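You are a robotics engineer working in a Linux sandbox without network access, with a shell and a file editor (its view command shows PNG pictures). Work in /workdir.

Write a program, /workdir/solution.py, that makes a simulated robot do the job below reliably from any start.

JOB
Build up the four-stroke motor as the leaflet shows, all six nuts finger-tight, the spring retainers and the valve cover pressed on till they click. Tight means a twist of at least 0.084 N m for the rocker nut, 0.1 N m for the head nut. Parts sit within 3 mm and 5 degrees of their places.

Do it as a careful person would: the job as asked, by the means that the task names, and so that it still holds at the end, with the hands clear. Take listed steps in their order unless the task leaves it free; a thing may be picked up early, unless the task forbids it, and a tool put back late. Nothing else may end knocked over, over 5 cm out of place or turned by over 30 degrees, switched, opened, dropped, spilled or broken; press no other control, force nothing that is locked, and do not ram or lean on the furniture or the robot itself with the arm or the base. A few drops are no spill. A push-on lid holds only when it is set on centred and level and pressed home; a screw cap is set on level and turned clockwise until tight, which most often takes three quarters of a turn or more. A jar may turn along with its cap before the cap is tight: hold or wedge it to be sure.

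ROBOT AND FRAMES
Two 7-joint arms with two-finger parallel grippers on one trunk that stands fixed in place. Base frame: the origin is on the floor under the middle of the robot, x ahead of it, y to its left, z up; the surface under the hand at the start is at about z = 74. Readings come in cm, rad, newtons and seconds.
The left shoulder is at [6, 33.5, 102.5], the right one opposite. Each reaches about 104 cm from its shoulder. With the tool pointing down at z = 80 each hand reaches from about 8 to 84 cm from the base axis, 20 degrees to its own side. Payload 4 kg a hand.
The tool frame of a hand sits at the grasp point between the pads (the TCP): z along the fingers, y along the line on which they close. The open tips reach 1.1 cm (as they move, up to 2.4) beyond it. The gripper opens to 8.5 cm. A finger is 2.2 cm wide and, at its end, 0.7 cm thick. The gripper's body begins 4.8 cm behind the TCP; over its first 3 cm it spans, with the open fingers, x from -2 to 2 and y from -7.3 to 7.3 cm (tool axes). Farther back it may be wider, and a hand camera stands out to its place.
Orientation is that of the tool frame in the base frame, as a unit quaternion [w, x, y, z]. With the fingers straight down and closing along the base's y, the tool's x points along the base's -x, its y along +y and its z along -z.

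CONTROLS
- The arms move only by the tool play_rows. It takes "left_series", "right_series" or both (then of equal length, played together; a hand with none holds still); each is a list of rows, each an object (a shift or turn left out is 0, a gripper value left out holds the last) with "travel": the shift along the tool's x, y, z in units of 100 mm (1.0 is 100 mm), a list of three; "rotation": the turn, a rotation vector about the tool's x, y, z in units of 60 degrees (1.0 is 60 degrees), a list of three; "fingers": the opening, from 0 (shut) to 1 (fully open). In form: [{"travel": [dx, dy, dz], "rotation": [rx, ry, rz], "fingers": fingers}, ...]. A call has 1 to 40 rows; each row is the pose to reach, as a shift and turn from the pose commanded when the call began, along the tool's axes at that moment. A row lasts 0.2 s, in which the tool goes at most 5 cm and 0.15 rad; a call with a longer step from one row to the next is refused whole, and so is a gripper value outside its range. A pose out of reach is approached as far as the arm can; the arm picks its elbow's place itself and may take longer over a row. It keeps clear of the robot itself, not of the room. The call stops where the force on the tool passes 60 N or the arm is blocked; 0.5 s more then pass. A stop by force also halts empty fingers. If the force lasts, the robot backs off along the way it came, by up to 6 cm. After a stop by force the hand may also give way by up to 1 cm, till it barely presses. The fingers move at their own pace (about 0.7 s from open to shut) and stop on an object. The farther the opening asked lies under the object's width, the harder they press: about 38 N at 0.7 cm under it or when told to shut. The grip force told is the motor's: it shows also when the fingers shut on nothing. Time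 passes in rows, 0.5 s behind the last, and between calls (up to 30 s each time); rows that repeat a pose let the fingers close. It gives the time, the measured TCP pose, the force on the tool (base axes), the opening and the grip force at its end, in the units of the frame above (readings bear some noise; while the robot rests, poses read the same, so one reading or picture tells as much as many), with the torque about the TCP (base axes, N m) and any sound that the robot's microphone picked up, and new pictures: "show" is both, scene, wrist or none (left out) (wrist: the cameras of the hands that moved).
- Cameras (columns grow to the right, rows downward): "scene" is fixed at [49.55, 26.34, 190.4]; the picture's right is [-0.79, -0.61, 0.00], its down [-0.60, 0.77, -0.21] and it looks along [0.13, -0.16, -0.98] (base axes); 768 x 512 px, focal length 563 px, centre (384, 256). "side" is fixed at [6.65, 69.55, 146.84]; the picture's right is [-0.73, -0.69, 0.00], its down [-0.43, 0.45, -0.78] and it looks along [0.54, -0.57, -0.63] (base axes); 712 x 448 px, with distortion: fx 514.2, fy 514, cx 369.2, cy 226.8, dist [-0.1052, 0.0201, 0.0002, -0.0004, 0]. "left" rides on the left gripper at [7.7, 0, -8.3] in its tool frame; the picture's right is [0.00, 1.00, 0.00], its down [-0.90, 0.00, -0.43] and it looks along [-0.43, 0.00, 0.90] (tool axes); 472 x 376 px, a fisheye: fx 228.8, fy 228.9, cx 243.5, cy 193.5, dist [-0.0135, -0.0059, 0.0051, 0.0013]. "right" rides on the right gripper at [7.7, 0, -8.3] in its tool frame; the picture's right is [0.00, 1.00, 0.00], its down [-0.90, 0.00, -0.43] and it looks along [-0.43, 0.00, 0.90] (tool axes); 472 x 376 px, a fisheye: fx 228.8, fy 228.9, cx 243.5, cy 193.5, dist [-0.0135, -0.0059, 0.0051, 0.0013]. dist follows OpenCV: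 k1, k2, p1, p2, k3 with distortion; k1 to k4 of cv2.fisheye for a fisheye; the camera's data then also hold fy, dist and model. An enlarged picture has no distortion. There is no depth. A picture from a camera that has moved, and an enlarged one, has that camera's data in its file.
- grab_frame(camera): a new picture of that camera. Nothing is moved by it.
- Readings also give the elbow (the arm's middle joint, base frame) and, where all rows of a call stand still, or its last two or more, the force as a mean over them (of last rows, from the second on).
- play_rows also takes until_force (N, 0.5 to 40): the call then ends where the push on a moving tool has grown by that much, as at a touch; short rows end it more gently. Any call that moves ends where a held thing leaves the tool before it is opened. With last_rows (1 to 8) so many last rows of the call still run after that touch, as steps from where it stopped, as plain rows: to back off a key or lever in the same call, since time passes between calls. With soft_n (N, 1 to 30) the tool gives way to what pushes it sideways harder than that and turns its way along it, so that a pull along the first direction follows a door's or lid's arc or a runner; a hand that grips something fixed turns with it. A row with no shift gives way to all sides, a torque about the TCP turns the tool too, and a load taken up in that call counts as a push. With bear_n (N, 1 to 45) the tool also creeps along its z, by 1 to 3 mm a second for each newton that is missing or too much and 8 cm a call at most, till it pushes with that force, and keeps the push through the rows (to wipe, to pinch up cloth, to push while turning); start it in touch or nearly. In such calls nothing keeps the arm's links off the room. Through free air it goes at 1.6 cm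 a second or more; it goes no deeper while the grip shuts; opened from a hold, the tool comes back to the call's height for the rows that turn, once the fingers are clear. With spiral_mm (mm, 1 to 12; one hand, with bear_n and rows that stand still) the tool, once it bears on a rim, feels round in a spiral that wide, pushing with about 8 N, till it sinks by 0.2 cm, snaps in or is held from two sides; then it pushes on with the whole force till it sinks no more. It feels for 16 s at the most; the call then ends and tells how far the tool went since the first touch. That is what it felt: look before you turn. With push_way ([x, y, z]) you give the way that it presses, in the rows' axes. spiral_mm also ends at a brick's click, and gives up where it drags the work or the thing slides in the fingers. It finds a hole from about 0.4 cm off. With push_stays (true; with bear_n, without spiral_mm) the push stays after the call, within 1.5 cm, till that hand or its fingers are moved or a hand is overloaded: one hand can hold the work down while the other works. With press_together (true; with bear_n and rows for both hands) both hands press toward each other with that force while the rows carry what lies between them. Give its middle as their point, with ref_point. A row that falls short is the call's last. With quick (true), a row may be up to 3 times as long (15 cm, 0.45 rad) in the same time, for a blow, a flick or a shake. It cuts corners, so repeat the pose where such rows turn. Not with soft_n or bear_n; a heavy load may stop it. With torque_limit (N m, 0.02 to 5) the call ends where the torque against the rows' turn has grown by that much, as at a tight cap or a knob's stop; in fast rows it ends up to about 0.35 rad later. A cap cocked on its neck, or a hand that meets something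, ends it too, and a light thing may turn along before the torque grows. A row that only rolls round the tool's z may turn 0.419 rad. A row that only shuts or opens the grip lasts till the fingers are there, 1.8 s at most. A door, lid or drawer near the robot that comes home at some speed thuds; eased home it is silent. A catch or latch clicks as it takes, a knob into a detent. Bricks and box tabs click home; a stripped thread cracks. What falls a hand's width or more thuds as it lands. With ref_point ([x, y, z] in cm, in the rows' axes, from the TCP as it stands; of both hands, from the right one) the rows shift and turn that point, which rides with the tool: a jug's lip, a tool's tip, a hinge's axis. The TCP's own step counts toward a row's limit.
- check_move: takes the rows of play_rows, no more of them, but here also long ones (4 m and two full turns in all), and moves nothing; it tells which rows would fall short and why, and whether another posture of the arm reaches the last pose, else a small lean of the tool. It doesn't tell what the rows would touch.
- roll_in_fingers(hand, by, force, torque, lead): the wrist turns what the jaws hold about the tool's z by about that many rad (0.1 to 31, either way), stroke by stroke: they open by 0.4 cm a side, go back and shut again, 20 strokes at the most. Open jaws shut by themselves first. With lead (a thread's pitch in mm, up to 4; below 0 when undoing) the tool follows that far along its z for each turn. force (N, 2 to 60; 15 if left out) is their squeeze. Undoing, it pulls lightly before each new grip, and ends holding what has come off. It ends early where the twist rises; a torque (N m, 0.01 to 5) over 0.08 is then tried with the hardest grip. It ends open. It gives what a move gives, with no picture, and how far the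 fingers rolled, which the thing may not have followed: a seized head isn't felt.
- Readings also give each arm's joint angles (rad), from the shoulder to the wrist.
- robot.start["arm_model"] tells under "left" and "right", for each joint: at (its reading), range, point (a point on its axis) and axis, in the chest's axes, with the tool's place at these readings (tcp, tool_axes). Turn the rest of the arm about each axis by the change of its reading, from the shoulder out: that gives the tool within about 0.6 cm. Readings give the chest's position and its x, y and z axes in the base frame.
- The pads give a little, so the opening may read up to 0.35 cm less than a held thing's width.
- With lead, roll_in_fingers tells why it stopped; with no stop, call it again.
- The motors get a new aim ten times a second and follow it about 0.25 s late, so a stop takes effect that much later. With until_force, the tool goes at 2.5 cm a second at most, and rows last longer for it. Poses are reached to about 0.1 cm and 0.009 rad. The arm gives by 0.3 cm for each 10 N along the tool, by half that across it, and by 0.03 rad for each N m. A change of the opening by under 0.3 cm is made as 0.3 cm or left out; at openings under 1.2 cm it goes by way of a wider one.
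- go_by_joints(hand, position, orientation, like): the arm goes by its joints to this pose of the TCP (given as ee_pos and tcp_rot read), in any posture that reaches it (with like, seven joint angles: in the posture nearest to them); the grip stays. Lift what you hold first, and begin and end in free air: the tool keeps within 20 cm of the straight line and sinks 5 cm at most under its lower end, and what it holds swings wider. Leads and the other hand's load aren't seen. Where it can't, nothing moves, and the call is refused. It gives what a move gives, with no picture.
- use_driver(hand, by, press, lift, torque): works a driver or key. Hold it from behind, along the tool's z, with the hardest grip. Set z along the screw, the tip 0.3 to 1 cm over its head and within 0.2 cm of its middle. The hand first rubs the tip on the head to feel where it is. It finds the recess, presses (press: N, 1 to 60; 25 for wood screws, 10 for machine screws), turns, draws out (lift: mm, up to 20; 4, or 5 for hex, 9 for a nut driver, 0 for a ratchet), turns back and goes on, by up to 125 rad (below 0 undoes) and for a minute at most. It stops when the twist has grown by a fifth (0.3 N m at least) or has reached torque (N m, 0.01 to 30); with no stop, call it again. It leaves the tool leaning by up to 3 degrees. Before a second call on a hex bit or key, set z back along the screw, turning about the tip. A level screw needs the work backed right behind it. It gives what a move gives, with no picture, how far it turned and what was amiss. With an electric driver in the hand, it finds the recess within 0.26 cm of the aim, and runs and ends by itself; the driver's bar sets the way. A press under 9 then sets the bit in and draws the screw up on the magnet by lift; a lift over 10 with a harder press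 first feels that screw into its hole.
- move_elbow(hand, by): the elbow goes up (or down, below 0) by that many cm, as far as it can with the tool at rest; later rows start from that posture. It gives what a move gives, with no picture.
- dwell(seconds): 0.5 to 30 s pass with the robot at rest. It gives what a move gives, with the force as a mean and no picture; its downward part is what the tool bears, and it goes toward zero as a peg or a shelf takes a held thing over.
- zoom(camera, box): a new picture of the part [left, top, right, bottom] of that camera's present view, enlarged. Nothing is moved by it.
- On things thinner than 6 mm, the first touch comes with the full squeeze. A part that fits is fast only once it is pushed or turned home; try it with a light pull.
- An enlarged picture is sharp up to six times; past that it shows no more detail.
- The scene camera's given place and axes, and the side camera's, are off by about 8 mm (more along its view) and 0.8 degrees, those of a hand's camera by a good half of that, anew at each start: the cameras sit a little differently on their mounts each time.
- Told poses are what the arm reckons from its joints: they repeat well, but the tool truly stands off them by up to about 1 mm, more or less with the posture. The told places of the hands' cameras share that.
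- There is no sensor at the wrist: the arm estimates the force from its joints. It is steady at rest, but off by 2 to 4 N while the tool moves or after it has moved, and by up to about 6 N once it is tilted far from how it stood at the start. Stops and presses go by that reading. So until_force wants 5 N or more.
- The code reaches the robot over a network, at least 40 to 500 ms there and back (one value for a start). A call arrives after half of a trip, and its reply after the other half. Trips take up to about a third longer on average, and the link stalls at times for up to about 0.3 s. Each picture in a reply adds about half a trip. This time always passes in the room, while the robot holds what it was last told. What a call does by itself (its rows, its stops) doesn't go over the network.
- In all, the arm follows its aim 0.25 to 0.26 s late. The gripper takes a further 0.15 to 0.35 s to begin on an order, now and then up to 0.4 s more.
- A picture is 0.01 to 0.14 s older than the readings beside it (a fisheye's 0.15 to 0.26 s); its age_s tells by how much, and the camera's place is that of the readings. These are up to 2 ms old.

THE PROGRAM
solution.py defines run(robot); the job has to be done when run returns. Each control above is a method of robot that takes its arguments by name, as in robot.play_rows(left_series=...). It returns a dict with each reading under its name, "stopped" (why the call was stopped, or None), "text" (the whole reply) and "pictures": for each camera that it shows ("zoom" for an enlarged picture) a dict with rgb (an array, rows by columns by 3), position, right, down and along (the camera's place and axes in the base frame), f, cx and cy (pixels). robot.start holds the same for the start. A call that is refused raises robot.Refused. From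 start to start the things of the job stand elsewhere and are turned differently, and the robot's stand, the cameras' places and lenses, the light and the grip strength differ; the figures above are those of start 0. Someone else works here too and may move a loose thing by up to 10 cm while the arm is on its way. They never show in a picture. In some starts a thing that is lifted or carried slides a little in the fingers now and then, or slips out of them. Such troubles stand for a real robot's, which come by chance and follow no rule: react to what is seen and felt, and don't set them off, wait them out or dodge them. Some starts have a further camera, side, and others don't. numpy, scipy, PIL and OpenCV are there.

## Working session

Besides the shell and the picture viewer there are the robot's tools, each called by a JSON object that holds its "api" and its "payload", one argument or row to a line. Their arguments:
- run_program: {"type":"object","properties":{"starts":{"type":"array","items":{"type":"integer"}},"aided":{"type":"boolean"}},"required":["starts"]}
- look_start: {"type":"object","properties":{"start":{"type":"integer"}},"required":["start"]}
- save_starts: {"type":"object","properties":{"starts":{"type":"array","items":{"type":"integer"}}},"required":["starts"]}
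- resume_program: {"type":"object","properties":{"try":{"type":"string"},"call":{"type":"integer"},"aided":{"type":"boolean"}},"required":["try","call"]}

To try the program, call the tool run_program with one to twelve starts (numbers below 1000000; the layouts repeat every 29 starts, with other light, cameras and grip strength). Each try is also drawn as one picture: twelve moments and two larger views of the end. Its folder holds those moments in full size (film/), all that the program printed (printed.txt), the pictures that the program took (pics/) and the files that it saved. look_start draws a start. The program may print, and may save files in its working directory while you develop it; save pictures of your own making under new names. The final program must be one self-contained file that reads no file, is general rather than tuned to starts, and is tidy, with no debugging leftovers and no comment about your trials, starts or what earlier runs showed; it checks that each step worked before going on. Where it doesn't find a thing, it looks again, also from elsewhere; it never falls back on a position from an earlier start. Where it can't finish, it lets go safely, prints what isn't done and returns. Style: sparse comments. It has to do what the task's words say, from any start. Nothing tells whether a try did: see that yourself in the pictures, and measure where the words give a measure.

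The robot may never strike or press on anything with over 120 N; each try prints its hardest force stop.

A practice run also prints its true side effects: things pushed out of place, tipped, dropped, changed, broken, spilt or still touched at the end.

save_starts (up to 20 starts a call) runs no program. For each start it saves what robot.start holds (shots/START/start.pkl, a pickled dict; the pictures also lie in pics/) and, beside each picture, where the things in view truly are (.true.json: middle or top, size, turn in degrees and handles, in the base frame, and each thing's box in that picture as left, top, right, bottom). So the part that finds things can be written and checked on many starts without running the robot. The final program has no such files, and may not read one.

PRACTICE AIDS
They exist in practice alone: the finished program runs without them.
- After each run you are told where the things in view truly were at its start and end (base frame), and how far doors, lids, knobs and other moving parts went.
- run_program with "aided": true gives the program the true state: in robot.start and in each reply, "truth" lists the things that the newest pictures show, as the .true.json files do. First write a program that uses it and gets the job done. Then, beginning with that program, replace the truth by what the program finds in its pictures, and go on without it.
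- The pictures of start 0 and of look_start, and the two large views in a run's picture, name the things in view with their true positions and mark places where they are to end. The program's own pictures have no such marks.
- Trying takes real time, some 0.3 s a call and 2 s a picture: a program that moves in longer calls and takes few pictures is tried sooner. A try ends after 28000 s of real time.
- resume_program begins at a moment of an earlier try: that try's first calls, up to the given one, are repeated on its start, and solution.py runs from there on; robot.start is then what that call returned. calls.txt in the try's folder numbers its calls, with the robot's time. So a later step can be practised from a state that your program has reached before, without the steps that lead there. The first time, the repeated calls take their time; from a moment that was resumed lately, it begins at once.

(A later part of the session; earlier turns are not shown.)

```bash
cd /workdir && cat src/60_bench.py
```

```text
# ---------------------------------------------------------------- the bench

# Stations from which the table is surveyed: the tool's x, its tilt, and the x of the square that it looks at.
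ROWS = ((44, 0.0, 46), (58, 0.15, 63), (79, 0.5, 79))
COLUMNS = {"left": (50, 30, 10), "right": (-46, -28, -10)}
STATIONS = [(side, y, *row) for side in COLUMNS for i, row in enumerate(ROWS) for y in COLUMNS[side][::-1 if i % 2 else 1]]
SIDESTEPS = ((0, 0), (-4, 7), (-3, -7))
SURE, LIKELY, PLAUSIBLE = 0.5, 0.42, 0.3


@dataclass
class Load:
    """A part in the fingers. The part's own pose stays the one from which it was taken."""
    part: Part
    arm: Arm
    grip: Grip
    hold: Pose

    @property
    def pose(self):
        return self.arm.pose @ self.hold.inv()


class Bench:
    """What is known to lie on the table, and the ways to look at it and move it."""

    def __init__(self, robot):
        self.arms = [Arm(robot, side) for side in COLUMNS]
        self.parts, self.stands, self.doubts, self.misses = [], [], [], []
        self.clutter, self.sidesteps = None, itertools.cycle(SIDESTEPS)

    @property
    def load(self):
        return next((arm.load for arm in self.arms if arm.load), None)

    def all_of(self, kind, mounted=False):
        return [part for part in self.parts if part.kind is kind and part.mounted == mounted]

    def terrain(self, without=None, adding=()):
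        return Terrain(self.clutter, [part for part in (*self.parts, *self.stands, *adding) if part is not without], self.misses)

    def screens(self, view, part):
        """All that may hide the part in this view."""
        near = [other.body for other in self.parts if other is not part
                and norm(other.centre - part.centre) < other.kind.shape.radius + part.kind.shape.radius + 5]
        held = [(self.load.part.kind.shape, self.load.pose)] if self.load and self.load.part is not part else []
        return near + held + [view.hand]

    # ------------------------------------------------------------ getting about

    def wake(self):
        for arm in self.arms:
            arm.unfold(Pose((44, 42 * arm.sign, 106), downward(arm.sign * np.pi / 2)))
        for arm in self.arms:
            for x, y in ((50, 44), (42, 30), (44, 14)):
                arm.follow(arm.route(arm.aim, Pose((x, y * arm.sign, 104), downward(np.pi))))
                if arm.calibrate():
                    break
            else:
                raise Trouble(f"the {arm.side} camera does not show the fingers")
            arm.follow(arm.route(arm.aim, arm.home), 8.5)

    def travel(self, arm, goal, width=None):
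        """Goes over all that stands in the way, no higher than it must."""
        for other in self.arms if goal is not arm.home else ():
            if other is not arm or arm.is_tangled and not arm.load:
                self.retire(other)
        path = arm.route(arm.aim, goal) if self.clutter is None else self.way(arm, goal, width)
        arm.follow(path, width)
        arm.settle()

    def way(self, arm, goal, width):
        terrain = self.terrain()
        body = [finger_shape(round(w, 1)).skin[::3] for w in (arm.width, width or arm.width)] + [wrist_points()]
        if arm.load:
            body.append(arm.load.hold.inv()(arm.load.part.kind.shape.skin[::3]))
        body = np.vstack(body)
        lowest = max(arm.pose.p[2], goal.p[2])
        if norm((goal.p - arm.pose.p)[:2]) > 6:
            loose = [part.top for part in self.parts if part.kind.grips and not part.mounted]
            lowest = max(lowest, max(loose, default=TABLE) + 0.5 - min((body @ pose.R[2]).min() for pose in (arm.pose, goal)))

        def excess(poses, layer, room):
            return max(0, room + max(terrain.depth(arm.within_reach(pose)(body), layer) for pose in poses))

        def gate(pose, height):
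            ends = [pose.moved(way * (height - pose.p[2]) / way[2]) for way in (UP, pose.R[:, 2])]
            return min(((3 * excess(between(pose, end, 1.5), 2, 0) + excess([end], -1, 1), end) for end in ends), key=lambda item: item[0])

        ways = []
        for height in np.arange(lowest, max(lowest, 109) + 1, 2.0):
            (leaving, up), (arriving, down) = gate(arm.pose, height), gate(goal, height)
            detour = [pose.moved(min(0, 56 - pose.p[0]) * EX) for pose in (up, down)]
            for corners in ([up, down], [up, *detour, down]):
                risk = leaving + arriving + excess(arm.route(*corners, fineness=2), -1, 1)
                ways.append((10 * risk + height + len(corners), corners))
            if min(cost for cost, _ in ways) <= height + 4:
                break
        corners = min(ways, key=lambda way: way[0])[1]
        path = [arm.within_reach(pose) for pose in arm.route(arm.aim, *corners, goal)]
        return [pose for a, b in zip([arm.aim] + path, path) for pose in between(a, b)]

    def retire(self, arm):
        """Brings the empty hand home; by the joints if the arm is tangled, or stuck high up."""
        try:
            if not arm.is_at(arm.home, 2):
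                self.travel(arm, arm.home)
        except Trouble:
            if arm.pose.p[2] < TABLE + 24:
                raise
        if arm.is_tangled or not arm.is_at(arm.home, 2):
            arm.unfold(arm.home)

    # ------------------------------------------------------------ looking

    def photograph(self, stations, dx=0, dy=0):
        views = []
        for side, y, x, tilt, middle in stations:
            arm = next(arm for arm in self.arms if arm.side == side)
            self.travel(arm, Pose((x + dx, y + dy, 106), downward(np.pi, tilt)), 8.5)
            views.append(arm.overview(middle, y + dy, 21))
        return views

    def missing(self):
        return [kind for kind in LARGE + SMALL + (ROD,) if sum(part.kind is kind for part in self.parts) < kind.count]

    def take_stock(self, views, least=-np.inf):
        """Adds the best candidates for all that is missing; those that have disappointed before count for less."""
        for group in ([BLOCK], [HEAD], [GASKET], [COVER], [PLATE], [HOLDER, PEG_STAND], [ROD], SMALL):
            offers = [part for kind in group if kind in self.missing()
                      for part in candidates(views, kind, self.parts, self.clutter is None) if part.quality > 0.25]
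            for part in offers:
                part.quality -= 0.12 * sum(other.kind is part.kind and norm(other.centre - part.centre) < 1 for other in self.doubts)
            for part in sorted(offers, key=lambda part: -part.quality):
                if part.kind in self.missing() and part.quality > least and not any(overlap(part, other) for other in self.parts):
                    self.parts.append(part)

    def survey(self):
        """Looks over the whole table, from other places than the last time."""
        views = self.photograph(STATIONS, *next(self.sidesteps))
        self.parts = [part for part in self.parts if part.mounted or part.quality > SURE]
        far = [view for view in views if view.pose.p[0] > 60]
        self.parts += [] if self.all_of(BALL) else find_ball(far)
        self.parts += [] if self.all_of(LEAFLET) else find_leaflets(far)
        self.take_stock(views)
        self.clutter = clutter_map(views, self.parts)

    def look_around(self, spot):
        """Looks for what is missing from the stations that are nearest to the spot."""
        nearest = sorted(STATIONS, key=lambda station: norm(vec(station[4], station[1]) - spot[:2]))[:4]
        self.take_stock(self.photograph([station for station in STATIONS if station in nearest]), LIKELY)

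    def is_in_holder(self, part):
        return part.kind is ROD and is_upright(part.pose) and not part.mounted and bool(self.all_of(HOLDER))

    def lose_track(self, part):
        """Forgets where the part was, and looks for it."""
        gone = self.all_of(HOLDER) + list(filter(self.is_in_holder, self.parts)) if self.is_in_holder(part) else [part]
        self.parts = [other for other in self.parts if other not in gone]
        self.doubts.append(part)
        self.look_around(part.centre)

    def locate(self, arm, part):
        """Takes a close look at a resting part; tells whether it may still be about where it was last seen."""
        shape, radius, slack, pivot, prior, backed = part.kind.shape, 1.2, ON_TABLE, None, None, False
        if self.is_in_holder(part):
            holder = self.all_of(HOLDER)[0]
            within = holder.pose.inv() @ part.pose
            backed = self.locate(arm, holder)
            part.pose = holder.pose @ within
            prior = flat(*part.pose.p, part.pose.yaw)
            guesses = [prior.turned(turn(vec(a, b, 0))) for a, b in itertools.product(np.linspace(-0.06, 0.06, 5), repeat=2)]
            radius, slack, pivot = 0.2, vec(0.08, 0.08, 0.02, 0.05, 0.05, 0), vec(0, 0, 0)
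        else:
            spread = 0 if not part.kind.period and is_upright(part.pose) else min(0.5, 0.9 / shape.radius)
            guesses = [part.pose.turned(about_z(yaw), part.centre) for yaw in np.unique(np.linspace(-spread, spread, 9))]
        view = arm.look(part.centre, shape.radius + 1.2)
        screens = self.screens(view, part)
        if in_sight(view, part, screens) < 0.25:
            return True
        ranked = search(view, shape, guesses, radius, np.clip(0.02 * shape.radius, 0.04, 0.1), screens)
        seen = [Part(part.kind, fit([(view, shape, screens)], pose, slack, reach=0.2, pivot=pivot, prior=prior)) for _, pose in ranked[:3]]
        quality, pose = max(((rating(view, one, screens), one.pose) for one in seen), key=lambda item: item[0], default=(0, None))
        if quality > PLAUSIBLE:
            part.pose, part.quality = pose, quality
        return backed or quality > PLAUSIBLE

    def gauge(self):
        """Measures how the load sits in the fingers."""
        load, arm = self.load, self.load.arm
        shape, expected = load.part.kind.shape, load.pose
        view = arm.look(expected(shape.centre), shape.radius + 0.6)
        sights, pivot = [(view, shape, [view.hand])], vec(*load.grip.centre)
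        slack = vec(0.08, 0.03, 0.12, 0.015, 0.06, 0.015)
        swings = np.linspace(-1, 1, 7) * min(0.3, 0.6 / shape.radius)
        guesses = [expected.turned(turn(angle * arm.pose.R[:, 1]), expected(pivot)).raised(-drop)
                   for angle in swings for drop in (-0.3, 0, 0.3, 0.6)]
        guesses.sort(key=lambda pose: -agreement(view, shape, pose, [view.hand])[0])
        fits = [fit(sights, pose, slack, arm.pose.R, 0.25, pivot) for pose in [expected] + guesses[:3]]
        scores = [agreement(view, shape, pose, [view.hand])[0] for pose in fits]
        drifts = [np.linalg.norm(pose(shape.corners) - expected(shape.corners), axis=1).max() for pose in fits]
        best = int(np.argmax(vec(0.04, 0, 0, 0) + scores - 0.1 * vec(*drifts)))
        if scores[best] > 0.2:
            load.hold = fits[best].inv() @ arm.pose
        return scores[best]

    # ------------------------------------------------------------ taking and putting down

    @staticmethod
    def stand_off(part, tool, opening):
        """The tool's pose over a part, from which it is looked at and taken."""
        way = UP - tool.R[:, 1] * tool.R[2, 1]
        clear = max(2.5, part.top + 1.2 - tool(finger_shape(round(opening, 1)).corners)[:, 2].min())
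        return tool.moved(way * clear / way[2])

    def descend(self, arm, above, tool):
        """Lowers the empty hand with care; tells whether it got down."""
        way = unit(tool.p - above.p)
        near = tool.moved(-way * min(2.0, 0.7 * norm(above.p - tool.p)))
        arm.follow([arm.within_reach(pose) for pose in between(arm.aim, above) + between(above, near, 0.6)])
        blocked = arm.feel(tool, 0.3, 8) and (tool.p - arm.pose.p) @ way > 0.3
        if blocked:
            arm.move(arm.within_reach(above))
        return not blocked

    def take(self, part, plan):
        """Goes to the part, looks, and lifts it if the plan still fits; tells whether it is held."""
        arm, grip, part.pose = plan.arm, plan.grip, plan.start
        self.travel(arm, self.stand_off(part, part.pose @ plan.grasp, plan.opening), plan.opening)
        if not self.locate(arm, part):
            self.lose_track(part)
            return False
        tool = part.pose @ plan.grasp
        moved = norm(tool.p - (plan.start @ plan.grasp).p)
        if moved > 0.8 or moved > 0.15 and not self.terrain(part).room(stack([tool]), plan.opening)[0]:
            return False
        above, is_flat = self.stand_off(part, tool, plan.opening), part.top < TABLE + 0.3
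        if self.descend(arm, above, tool.raised(-0.15 * is_flat)):
            arm.fingers(grip.asked)
            if grip.least < arm.width < grip.width + (0.7 if plan.is_rough else 0.3):
                self.parts.remove(part)
                self.stands += [Part(GASKET_STAND, part.pose)] if part.kind is GASKET and not self.stands else []
                arm.load = Load(part, arm, grip, plan.hold @ Pose(tool.inv()(arm.pose.p) * (1, 0, 1)))
                arm.follow([arm.within_reach(pose) for pose in between(arm.aim, arm.aim.raised(4.0 if part.kind is ROD else 1.5), 0.6)])
                return True
            arm.fingers(plan.opening)
            arm.move(arm.within_reach(above))
        self.misses.append(tool)
        self.lose_track(part)
        return False

    def let_go(self, pose, gap=None):
        """Opens the fingers and draws them off the part, which stays at the pose."""
        load, arm = self.load, self.load.arm
        load.part.pose, arm.load = pose, None
        self.parts.append(load.part)
        opening = max(arm.width, load.grip.width) + (gap or load.grip.gap)
        arm.fingers(opening)
        arm.follow([arm.within_reach(pose) for pose in between(arm.aim, self.stand_off(load.part, arm.aim, opening), 0.6)])
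        arm.settle()

    def put_down(self, goal):
        load, arm = self.load, self.load.arm
        rim = max(0, self.terrain().depth(goal(load.part.kind.shape.corners), 0))
        self.travel(arm, (goal @ load.hold).raised(rim + 2.0))
        self.gauge()
        arm.move((goal @ load.hold).raised(rim + 0.9))
        arm.feel((goal @ load.hold).raised(-0.1), 0.15)
        self.let_go(goal)

    def rake(self, part, stroke):
        arm, before = stroke.arm, part.centre
        self.travel(arm, self.stand_off(part, stroke.tool, 0), 0)
        if self.locate(arm, part):
            if norm(part.centre - before) > 0.6:
                return
            tool = stroke.tool.moved(part.centre - before)
            if self.descend(arm, self.stand_off(part, tool, 0), tool):
                arm.feel(tool.moved(stroke.shift), 0.3, 12)
                arm.move(arm.within_reach(arm.aim.raised(3.0)), stride=1.0)
        self.lose_track(part)

    def free_hands(self):
        """Puts a load back where it was, and draws the fingers off whatever they were at."""
        for arm in self.arms:
            arm.settle()
            arm.unwind()
            if arm.load:
                self.put_down(arm.load.part.pose)
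            elif not arm.is_at(arm.home, 2):
                arm.fingers(min(8.5, arm.width + 0.6))
                arm.move(arm.within_reach(arm.aim.raised(3.0)), stride=0.6)
                arm.settle()

    def withdraw(self):
        """Tells whether both hands got home, empty."""
        for _ in range(3):
            with suppress(Exception):
                self.free_hands()
                for arm in self.arms:
                    self.retire(arm)
                return True
        return False
```

```bash
cd /workdir && cat src/40_terrain.py src/50_plan.py
```

```text
# ---------------------------------------------------------------- what stands in the way

CORNER, EXTENT, CELL = vec(20, -76), vec(90, 156), 0.1
MARGINS = (0.0, 0.1, 0.3, 0.6, 1.0, 1.6)
CEILING, TRAY_HEIGHT = 29.0, 3.0


def clutter_map(views, parts):
    """Heights of all that is neither table nor one of the parts: what is left once the rays to bare wood are cut out."""
    cell, states, fixtures = 3 * CELL, [], [part for part in parts if part.kind in (BALL, LEAFLET)]
    for view in views:
        odd = np.uint8(view.mask("foreign") & ~view.cover([part.body for part in parts], 0.45))
        odd = cv2.morphologyEx(cv2.morphologyEx(odd, cv2.MORPH_OPEN, np.ones((5, 5))), cv2.MORPH_CLOSE, np.ones((13, 13)))
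        unseen = view.cover([view.hand] + [part.body for part in fixtures], 0.5) | (view.rgb.max(axis=2) == 0)
        states.append((1 + odd) * ~unseen)
    top = np.zeros((EXTENT / cell).round().astype(int), np.float32)
    solid = np.ones(top.shape, bool)
    for height in [*np.arange(0.5, 4, 0.5), *np.arange(4, CEILING + 0.1)]:
        clear, seen = np.zeros((2, *top.shape), np.uint8)
        for view, state in zip(views, states):
            first, right, below = view.pixel(level(CORNER + cell * vec((0.5, 0.5), (0.5, 1.5), (1.5, 0.5)), TABLE + height))
            layer = cv2.warpAffine(state, np.column_stack([right - first, below - first, first]), top.shape[::-1],
                                   flags=cv2.INTER_NEAREST | cv2.WARP_INVERSE_MAP)
            clear |= layer == 1
            seen += layer == 2
        spread = ndimage.binary_dilation(solid, iterations=2) & (seen > 1) & (3 < height < 14)
        solid = (solid & ((seen > 0) | (height > 0.5)) | spread) & (clear == 0)
        top[solid] = height + 0.5
    if len(fixtures) == BALL.count + LEAFLET.count:
        back = int((min(part.pose.p[0] for part in fixtures) - 4 - CORNER[0]) / cell)
        top[back:] = np.minimum(top[back:], TRAY_HEIGHT)
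    return cv2.morphologyEx(top, cv2.MORPH_OPEN, np.ones((3, 3)))


class Terrain:
    """Heights over the table, as they are and widened by each of the margins. Misses: tool poses that came to nothing."""

    def __init__(self, clutter, parts, misses):
        self.misses, self.balls = misses, [part.pose.p for part in parts if part.kind is BALL]
        height = np.int16(100 * clutter).repeat(3, axis=0).repeat(3, axis=1)
        bodies = [part.pose(body) for part in parts if part.kind is not BALL for body in part.kind.shape.bodies]
        drawn = np.zeros_like(height)
        for body in sorted(bodies, key=lambda body: body[:, 2].max()):
            outline = cv2.convexHull(np.int32(((body[:, :2] - CORNER) / CELL - 0.5)[:, ::-1] * 16))
            cv2.fillConvexPoly(drawn, outline, 100 * float(body[:, 2].max() - TABLE), shift=4)
        height = np.maximum(height, drawn)
        self.layers = [height]
        for i in range(1, round(MARGINS[-1] / CELL) + 1):
            height = cv2.dilate(height, cv2.getStructuringElement((cv2.MORPH_RECT, cv2.MORPH_CROSS)[i % 2], (3, 3)))
            if np.isclose(MARGINS, i * CELL).any():
                self.layers.append(height)

    def height(self, points, layer=0):
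        cells = np.clip((points[..., :2] - CORNER) / CELL, 0, vec(*self.layers[0].shape) - 1).astype(int)
        return self.layers[layer][cells[..., 0], cells[..., 1]] / 100 + TABLE

    def depth(self, points, layer):
        """How far the points would have to rise to be clear. Low down, there is room under a ball."""
        depth = self.height(points, layer) - points[..., 2]
        for centre in self.balls:
            x, y, z = np.moveaxis(points - centre, -1, 0)
            half = np.sqrt(np.maximum(0, (BALL_RADIUS + 0.2 + MARGINS[layer]) ** 2 - x * x - y * y))
            depth = np.where((half > 0) & (z + 4 > -half), np.maximum(depth, half - z), depth)
        return depth.max(axis=-1)

    def room(self, tools, width):
        """The number of margins that the hand keeps in each of these poses; 0 where it touches."""
        fingers, wrist = finger_shape(round(width, 1)).skin, wrist_points()
        room, left = np.zeros(len(tools.p), int), np.arange(len(tools.p))
        for layer in range(len(MARGINS) - 1):
            for stride in (23, 5, 1):
                for points, margin, gap in ((wrist, min(layer + 2, len(MARGINS) - 1), 0.3), (fingers, layer, 0.04)):
                    batches = np.array_split(left, len(left) * len(points) // stride // 100000 + 1)
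                    left = np.concatenate([batch[self.depth(tools.pick(batch)(points[::stride]), margin) < -gap] for batch in batches])
            room[left] += 1
        return room

    def in_the_open(self, shape, pose):
        """The pose, moved to a bare place that both arms reach with ease, in all its turns."""
        distance = cv2.distanceTransform(np.uint8(self.layers[0] == 0), cv2.DIST_L2, 3) * CELL
        spots = np.array([(x, y) for x in np.arange(36, 55, 2.0) for y in np.arange(-28, 29, 2.0)])
        room = distance[tuple(((spots - CORNER) / CELL).astype(int).T)] - shape.radius
        spot = spots[np.argmax(np.minimum(room, 7) - 0.08 * np.linalg.norm(spots - (47, 0), axis=1))]
        pose = pose.moved(vec(*(spot - pose(shape.centre)[:2]), TABLE - pose(shape.corners)[:, 2].min()))
        return [pose.turned(about_z(yaw), vec(*spot, 0)) for yaw in np.arange(24) * np.pi / 12]


# ---------------------------------------------------------------- choosing an arm and a hold

SLANTS = (0, 2, 4, 6, 7.5, 9, 12, 16, 20, 25, 30, 35, 40, 45, 50)
CRAMPED = vec(np.inf, 6.0, 2.5, 1.0, 0.3, 0.0)
Stroke = namedtuple("Stroke", "arm tool shift goal")


@dataclass
class Plan:
    """Grasp is the tool's pose in the frame of the part as it lies, hold is that pose once it is held."""
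    cost: float
    risk: float
    arm: Arm
    grip: Grip
    opening: float
    grasp: Pose
    hold: Pose
    start: Pose
    goal: Pose
    is_final: bool
    is_rough: bool


def slant(pose):
    return np.degrees(np.arccos(np.clip(np.abs(pose.R[..., 2, 2]), 0, 1)))


def is_upright(pose):
    return pose.R[2, 2] > 0.9


def alike(pose, period):
    """The poses in which the part would look the same."""
    if abs(pose.R[2, 2]) < 0.9:
        return [pose]
    return [pose @ flat(0, 0, 0, yaw) for yaw in np.arange(0, 2 * np.pi - 0.01, period or np.pi / 18)]


def holds(kind, grip, start, goal):
    """Tool poses in the part's frame that keep the pads off the ground at the start and at the goal, and their costs."""
    offsets = np.array([(x, 0, z) for x in np.arange(-0.95, 0.96, 0.05) for z in np.arange(0.1, 1.21, 0.05)])
    bite = np.minimum(offsets[:, 2], 1.1 - np.abs(offsets[:, 0]))
    floors = [(start.R[2], kind.ground(start) + 0.1 - start.p[2]),
              (UP, grip.floor) if is_upright(goal) else (goal.R[2], TABLE + 0.1 - goal.p[2])]
    angles = range(-180, 180, 5) if grip.turning else sorted({side * angle for angle in SLANTS for side in (-1, 1)})
    for flip, angle in itertools.product((0, np.pi), angles):
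        R = grip.axes @ downward(flip, np.radians(angle))
        if any(R[:, 2] @ up > -0.5 or abs(R[:, 1] @ up) > 0.1 for up, _ in floors):
            continue
        tips = grip.centre + offsets @ R.T
        fits = np.all([tips @ up - 1.1 * abs(R[:, 0] @ up) > floor - 1e-3 for up, floor in floors], axis=0)
        merit = fits * (bite - 0.1 * np.abs(offsets[:, 0]) + 0.01 * offsets[:, 2])
        for i in {np.argmax(merit * (side * offsets[:, 0] > aside)) for side, aside in ((1, -1), (1, 0.57), (-1, 0.57))}:
            if merit[i] > 0.1:
                yield Pose(tips[i] - R[:, 2] * tip_depth(grip.width), R), 0.3 / bite[i] + 1.5 * (merit[i] < merit.max() - 1e-6)


def strain(arm, tools, rise, best_roll=0.0):
    """The cost of tool poses for the arm, which must also be able to rise from them."""
    span, bend, roll, _ = arm.posture(tools)
    cost = (slant(tools) / 18) ** 2 + 0.12 * np.maximum(0, span - 66) + 0.1 * (roll - best_roll) ** 2 + 2 * np.maximum(0, abs(bend - 1.2) - 0.5)
    return np.where(arm.reaches(tools) & arm.reaches(tools.raised(rise)) & (abs(roll) < 2.7), cost, np.inf)


def tolerated(pose, grip):
    """The poses into which the closing pads may force a part that lies in this pose, and the risk of each."""
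    across, centre = unit(np.cross(UP, pose.R @ grip.axes[:, 1])), pose(grip.centre)
    for skew, sway in itertools.product(range(-grip.skew, grip.skew + 1, 10), range(-grip.sway, grip.sway + 1, 6)):
        forced = pose.turned(about_z(np.radians(skew)) @ turn(np.radians(sway) * across), centre)
        yield forced, bool(skew) + (skew / 25) ** 2 + bool(sway) + 3 * (sway / max(grip.sway, 1)) ** 2


def cheapest(terrain, arm, tools, costs, width, target, limit):
    """The index of the best of the tool poses, and its cost for want of room and of a view of the target."""
    best, order = (limit, None, 0.0), np.argsort(costs)
    for batch in (order[:3], order[3:20], order[20:]):
        batch = batch[costs[batch] < best[0]]
        if len(batch):
            eyes = tools.pick(batch)(arm.mount.p)
            sight = eyes[:, None] + np.linspace(0, 0.8, 12)[:, None] * (target[batch] - eyes)[:, None]
            risks = CRAMPED[terrain.room(tools.pick(batch), width)] + 2.5 * (terrain.depth(sight, 2) > 0)
            for miss in terrain.misses:
                risks += 3 * (np.linalg.norm(tools.p[batch] - miss.p, axis=1) < 1.5) * (np.abs(tools.R[batch, :, 1] @ miss.R[:, 1]) > 0.96)
            i = np.argmin(costs[batch] + risks)
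            best = min(best, (costs[batch[i]] + risks[i], batch[i], risks[i]), key=lambda item: item[0])
    return best


def choose(arms, terrain, kind, starts, goals, step=None, rough=False):
    """The best way to take a part in one of the starts and bring it to one of the goals, or None.

    With a step, the goals are seats on the motor. Rough allows grasps that turn or tip the part.
    """
    options, ends, ground = [], stack(goals), kind.ground(starts[0])
    for grip in kind.grips:
        if grip.turning == (is_upright(starts[0]) and is_upright(goals[0])):
            continue
        ways = [(start, *way) for start in starts for way in (tolerated(start, grip) if rough else [(start, 0.0)])]
        begins, risks = stack([forced for _, forced, _ in ways]), vec(*(risk for _, _, risk in ways))
        opening = grip.width + grip.gap + 0.4 * bool(rough and grip.skew)
        for (hold, cost), arm in itertools.product(holds(kind, grip, starts[0], goals[0]), arms):
            if (step or kind in (GASKET, HEAD)) and slant(goals[0] @ hold) > grip.slant + 0.5:
                continue
            tools = begins @ hold
            tools = tools.raised(np.maximum(0, ground + 0.08 - tools(finger_shape(round(opening, 1)).corners)[..., 2].min(axis=1)))
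            cost += 4 * (kind is ROD and abs(unit(hold(arm.mount.p) - 5.5 * UP)[2]) > 0.96)
            taking = cost + risks + strain(arm, tools, 4.0 if kind is ROD else 2.0)
            giving = strain(arm, ends @ hold, *((step.rise, -2.0 * bool(step.pitch)) if step else (2.0,)))
            options.append((taking.min() + giving.min(), arm, grip, opening, hold, ways, begins, tools, taking, giving))
    plan, limit = None, np.inf
    for bound, arm, grip, opening, hold, ways, begins, tools, taking, giving in sorted(options, key=lambda option: option[0]):
        if bound >= limit:
            break
        first, i, risk = cheapest(terrain, arm, tools, taking, opening, begins(kind.shape.centre), limit - giving.min())
        if i is not None:
            second, j, _ = cheapest(terrain, arm, ends @ hold, giving, grip.width + 0.6, ends(kind.shape.centre), limit - first)
            if j is not None:
                start, limit = ways[i][0], first + second
                plan = Plan(limit, risk + ways[i][2], arm, grip, opening, start.inv() @ tools.pick(i), hold, start, goals[j], bool(step), rough)
    return plan


def rakes(arms, terrain, part):
    """Strokes of the shut fingers that sweep a part toward the open, the best first."""
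    tall = cv2.distanceTransform(np.uint8(terrain.layers[0] < 500), cv2.DIST_L2, 3) * CELL
    points, fingers = part.pose(part.kind.shape.skin[::5]) - part.centre, finger_shape(0.0).skin
    fingers = fingers[fingers[:, 2] > -1.5]

    def ease(spot):
        far = min(norm((spot - arm.shoulder)[:2]) for arm in arms)
        gaps = [tall[tuple(((spot[:2] - CORNER) / CELL).astype(int))]] + [norm((spot - ball)[:2]) - BALL_RADIUS for ball in terrain.balls]
        return min(*gaps, 9) - 0.4 * max(0, far - 68)

    strokes = [(ease(part.centre + length * way) - ease(part.centre), length, way)
               for way in level(ring(1, 72), 0) @ about_z(np.pi / 72) for length in (3, 5, 7, 9, 11, 13)
               if terrain.height(part.centre + 0.8 * points + np.arange(0, length + 1)[:, None, None] * way).max() < part.ground + 0.1]
    for _, length, way in sorted((stroke for stroke in strokes if stroke[0] > 0.3), key=lambda stroke: 0.15 * stroke[1] - stroke[0]):
        tools = []
        for flip, tilt, sway in itertools.product((-1, 1), range(-12, 13, 4), range(-15, 36, 5)):
            R = turn(np.radians(sway) * np.cross(UP, way)) @ downward(heading(way) + flip * np.pi / 2, np.radians(tilt))
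            tips = fingers @ R.T
            lift = part.ground + 0.12 - tips[:, 2].min() - part.centre[2]
            lead = (tips[tips[:, 2] + lift < points[:, 2].max()] @ way).max() + 0.35 - (points @ way).min()
            middle = np.cross(UP, way) * (R[:, 2] * tip_depth(0) @ np.cross(UP, way))
            tools += [Pose(part.centre + lift * UP - lead * way - middle + aside * np.cross(UP, way), R) for aside in (0, -0.45, 0.45)]
        tools = stack(tools)
        costs = np.array([strain(arm, tools, 2.0) + strain(arm, tools.moved(length * way), 2.0) for arm in arms]) + np.tile((0, 1, 1), len(tools.p) // 3)
        left, room = np.flatnonzero(np.isfinite(costs.min(axis=0))), 9
        for along in np.linspace(0, length + 0.35, int(length / 1.5) + 2):
            room = np.minimum(room, terrain.room(tools.pick(left).moved(along * way), 0))
            left, room = left[room > 0], room[room > 0]
        if len(left):
            i = left[np.argmin(costs.min(axis=0)[left] + CRAMPED[room])]
            yield Stroke(arms[costs[:, i].argmin()], tools.pick(i), (length + 0.35) * way, part.pose.moved(length * way))
```

```bash
cd /workdir && cat src/30_arm.py
```

```text
# ---------------------------------------------------------------- one arm

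UPPER, FORE, HAND = 42.1, 31.4, 31.0
SPAN = 73.2
ELBOW_UP = [-0.55, 0.35, -0.5, 1.6, 0.15, 1.3, 1.5]
Posture = namedtuple("Posture", "span bend roll lean")


def camera_pose(picture):
    axes = np.array([picture["right"], picture["down"], picture["along"]], float).T
    return Pose(picture["position"], turn(rotvec(axes)))


def between(a, b, stride=4.5, swing=0.14):
    """Poses that lead from a to b, a row apart."""
    spin = rotvec(a.R.T @ b.R)
    n = int(max(1, np.ceil(norm(b.p - a.p) / stride), np.ceil(norm(spin) / swing)))
    return [Pose(a.p + (b.p - a.p) * i / n, a.R @ turn(spin * i / n)) for i in range(1, n + 1)]


def lean(pose):
    """The turn that takes a tool from straight down to this pose's slant."""
    return rotvec(tipping(-UP, pose.R[:, 2]))


def mount_error(views):
    """How the camera sits off its given place, from pictures of the pads at several openings."""
    tool, camera = views[0].tool, views[0].pose
    sights = [(view, pads_shape(round(view.width, 2)), ()) for view in views]
    guesses = [tool.moved(depth * camera.R[:, 2]) for depth in np.linspace(-1.5, 1.5, 7)]
    fits = []
    for _, pads in search(views[1], sights[1][1], guesses, 1.4, 0.04) + search(views[2], sights[2][1], guesses, 1.4, 0.04):
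        for reach in (0.35, 0.2):
            pads = fit(sights, pads, vec(0.4, 0.4, 0.5, 0.008, 0.008, 0.008), reach=reach, pivot=tool.inv()(camera.p), prior=tool)
        fits.append((np.mean([agreement(view, shape, pads)[0] for view, shape, _ in sights]), pads))
    quality, pads = max(fits, key=lambda item: item[0])
    return quality, camera.inv() @ tool @ pads.inv() @ camera


class Arm:
    def __init__(self, robot, side):
        self.robot, self.side = robot, side
        self.sign = 1 if side == "left" else -1
        self.load, self.dropped, self.clicks = None, None, 0
        first, second = robot.start["arm_model"][side]["point"][:2]
        self.shoulder = vec(*first[:2], second[2]) + robot.start["chest position"]
        self.note(robot.start)
        self.lens = robot.start["pictures"][side]
        self.mount = self.pose.inv() @ camera_pose(self.lens)
        self.mount_error = Pose()
        self.home = Pose((40, 46 * self.sign, 106), downward(np.pi))

    def note(self, reply, aim=None):
        def reading(name):
            return np.array(reply[f"{self.side}_{name}"], float)

        self.pose = Pose(reading("ee_pos"), Rotation.from_quat(np.roll(reading("tcp_rot"), -1)).as_matrix())
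        self.joints, self.width = reading("joint angles"), float(reading("grip_width"))
        self.text, self.stopped = reply["text"], reply["stopped"]
        self.aim = aim if aim and "is now the measured" not in self.text and self.is_at(aim, 1.5) else self.pose
        self.clicks += bool(re.search("heard:.*(snap|click)", self.text))
        slipped = "left the tool" in (self.stopped or "")
        self.stopped = None if slipped else self.stopped
        if self.load and (slipped or self.width < self.load.grip.least):
            self.dropped, self.load = replace(self.load.part, pose=self.load.pose), None
            raise Trouble(f"the {self.dropped.kind.name} slipped out")

    def is_at(self, pose, within=0.3):
        return norm(pose.p - self.pose.p) < within and norm(rotvec(pose.R.T @ self.pose.R)) < 0.04

    @property
    def is_tangled(self):
        return bool(np.abs(self.joints[:6:2]).max() > 2.2 or self.joints[1] < 0)

    def posture(self, pose):
        """With the elbow up: the shoulder's distance from the wrist, the wrist's bend and roll, and the upper arm's lean."""
        x, y, z = np.moveaxis(pose.R, -1, 0)
        out = pose.p - HAND * z - self.shoulder
        span = np.linalg.norm(out, axis=-1, keepdims=True)
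        along = np.minimum((UPPER ** 2 - FORE ** 2 + span ** 2) / (2 * span), UPPER - 0.1)
        elbow = out * along / span + unit(UP - out * out[..., 2:] / span ** 2) * np.sqrt(UPPER ** 2 - along ** 2)
        forearm = unit(out - elbow)
        hinge = np.cross(forearm, z)
        bend = np.arccos(dot(forearm, z)) * np.sign(dot(hinge, np.cross(UP, out)))
        return Posture(span[..., 0], bend, np.arctan2(-dot(hinge, x), -dot(hinge, y)), dot(elbow, unit(out * (1, 1, 0))) / UPPER)

    def reaches(self, pose):
        posture = self.posture(pose)
        return (34 < posture.span) & (posture.span <= SPAN) & (0.3 < posture.bend) & (posture.bend < 1.93) & (posture.lean > 0.08)

    def within_reach(self, pose, pivot=None):
        """The pose, leant to or from the shoulder about the pivot as far as the arm's joints ask for."""
        if self.reaches(pose):
            return pose
        pivot = pose.p if pivot is None else pivot
        turns = turn(np.outer(np.outer(np.arange(0, 1, 0.005), (1, -1)), unit(np.cross(pose.p - self.shoulder, UP))))
        leant = Pose(pivot + turns @ (pose.p - pivot), turns @ pose.R)
        return leant.pick(np.argmax(self.reaches(leant)))

    def route(self, *corners, fineness=1):
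        """Poses from corner to corner; the hand turns the way round that the wrist allows."""
        def yaw(pose):
            plain = heading(-(turn(lean(pose)).T @ pose.R)[:, 0])
            rough = np.pi + heading(pose.p - self.shoulder) - self.posture(pose).roll
            return rough + wrap(plain - rough)

        path = []
        for a, b in zip(corners, corners[1:]):
            (lean_a, lean_b), (yaw_a, yaw_b) = map(lean, (a, b)), map(yaw, (a, b))
            n = fineness * int(np.ceil(max(0.1, norm(b.p - a.p) / 4.0, np.hypot(norm(lean_b - lean_a), yaw_b - yaw_a) / 0.13)))
            path += [Pose(a.p + t * (b.p - a.p), turn(lean_a + t * (lean_b - lean_a)) @ downward(yaw_a + t * (yaw_b - yaw_a)))
                     for t in np.arange(1, n + 1) / n]
        return path

    def play(self, path, width=None, **options):
        grip = {} if width is None else {"fingers": float(np.clip(width / 8.5, 0, 1))}
        rows = [{"travel": (step.p / 10).tolist(), "rotation": (rotvec(step.R) * 3 / np.pi).tolist(), **grip}
                for step in (self.aim.inv() @ pose for pose in path)]
        reply = self.robot.play_rows(**{f"{self.side}_series": rows}, **options)
        self.note(reply, None if reply["stopped"] or "bear_n" in options else path[-1])

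    def settle(self):
        for _ in range(5):
            before = self.pose
            self.note(self.robot.dwell(seconds=0.5), self.aim)
            if norm(self.pose.p - before.p) < 0.06:
                break
        if not self.is_at(self.aim, 0.12):
            self.aim = Pose(self.pose.p, self.aim.R)

    def follow(self, path, width=None):
        """Plays a path of any length, and takes it up again where the arm lags behind."""
        goal, stalls = path[-1], 0
        while stalls < 3:
            self.play((path + [goal])[:40], width)
            if self.stopped:
                break
            if self.aim is goal:
                return
            gaps = [norm(pose.p - self.aim.p) + 10 * norm(rotvec(pose.R.T @ self.aim.R)) for pose in path[:40]]
            reached = int(np.argmin(gaps))
            stalls += reached < 38
            path = between(self.aim, path[reached])[:-1] + path[reached:]
        raise Trouble(f"the {self.side} arm did not get through")

    def move(self, pose, width=None, stride=4.5):
        self.follow(between(self.aim, pose, stride), width)

    def fingers(self, width):
        self.play([self.aim], width)

    def feel(self, pose, stride, force=6):
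        """Goes toward the pose, and tells whether it met something on the way."""
        way = unit(pose.p - self.aim.p)
        for attempt in range(8):
            start, aim, path = self.pose, self.aim, between(self.aim, pose, stride)
            self.play(path[:40], until_force=force)
            if "on the row's line" in self.text:
                self.aim = Pose(aim.p + way * ((self.pose.p - aim.p) @ way), pose.R)
            if self.stopped and attempt and (self.pose.p - start.p) @ way < 0.1:
                return True
            if not self.stopped and len(path) <= 40:
                break
        return bool((pose.p - self.pose.p) @ way > 0.13)

    def roll_left(self):
        """How much farther the wrist can turn clockwise."""
        return 2.6 - self.posture(self.aim).roll

    def twist(self, path, torque):
        """Turns along the path till the torque has grown by that much; gives the angle that it made."""
        yaws = np.unwrap([pose.yaw for pose in [self.aim] + path])
        self.play(path, torque_limit=torque)
        return yaws[0] - yaws[1 + np.argmin([norm(rotvec(pose.R.T @ self.pose.R)) for pose in path])]

    def unwind(self):
        """Turns the wrist off its end stop."""
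        roll = self.sign * self.joints[6]
        if abs(roll) > 2.9:
            self.move(self.aim @ flat(0, 0, 0, -0.5 * np.sign(roll)))

    def unfold(self, pose):
        """Goes by the joints into the elbow-up posture, if it can."""
        quaternion = np.roll(Rotation.from_matrix(pose.R).as_quat(), 1).tolist()
        with suppress(self.robot.Refused):
            self.note(self.robot.go_by_joints(hand=self.side, position=pose.p.tolist(), orientation=quaternion, like=ELBOW_UP), pose)

    def pixel(self, points):
        """Where points show in the hand camera's wide picture."""
        local = (self.pose @ self.mount @ self.mount_error).inv()(points)
        side = np.linalg.norm(local[:, :2], axis=1) + 1e-9
        angle = np.arctan2(side, local[:, 2])
        bent = angle * np.polyval([*self.lens["dist"][::-1], 1], angle ** 2)
        return local[:, :2] * (bent / side)[:, None] * (self.lens["f"], self.lens["fy"]) + (self.lens["cx"], self.lens["cy"])

    def zoom(self, points):
        """An enlarged picture that takes in these points."""
        pixels, size = self.pixel(np.array(points, float)), vec(*self.lens["rgb"].shape[1::-1])
        low = np.clip(np.floor(pixels.min(axis=0)), 0, size - 24)
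        high = np.clip(np.ceil(pixels.max(axis=0)), low + 24, size)
        picture = self.robot.zoom(camera=self.side, box=[int(v) for v in (*low, *high)])["pictures"]["zoom"]
        return View(picture["rgb"], camera_pose(picture) @ self.mount_error, picture["f"],
                    (picture["cx"] - 0.5, picture["cy"] - 0.5), self.pose, self.width)

    def look(self, centre, radius):
        axes = (self.pose @ self.mount).R.T[:2]
        return self.zoom(centre + radius * np.vstack([axes, -axes]))

    def overview(self, x, y, half):
        """A sharp picture of a square of the table."""
        centre, cross = vec(x, y, TABLE), (half / 2 + 1) * np.array([EX, -EX, EY, -EY])
        return merge([self.zoom(centre + half / 2 * vec(dx, dy, 0) + cross) for dx, dy in ((-1, -1), (-1, 1), (1, 1), (1, -1))], centre, half)

    def calibrate(self):
        self.mount_error, views = Pose(), []
        self.settle()
        for width in (8.5, 5.0, 2.0):
            self.fingers(width)
            y = width / 2 + 1.2
            views.append(self.zoom(self.pose([(1.1, y, -2.8), (1.1, -y, -2.8), (-1.1, 0, -2.6), (1.1, 0, 3.2)])))
        quality, self.mount_error = mount_error(views)
        return quality > 0.7
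```

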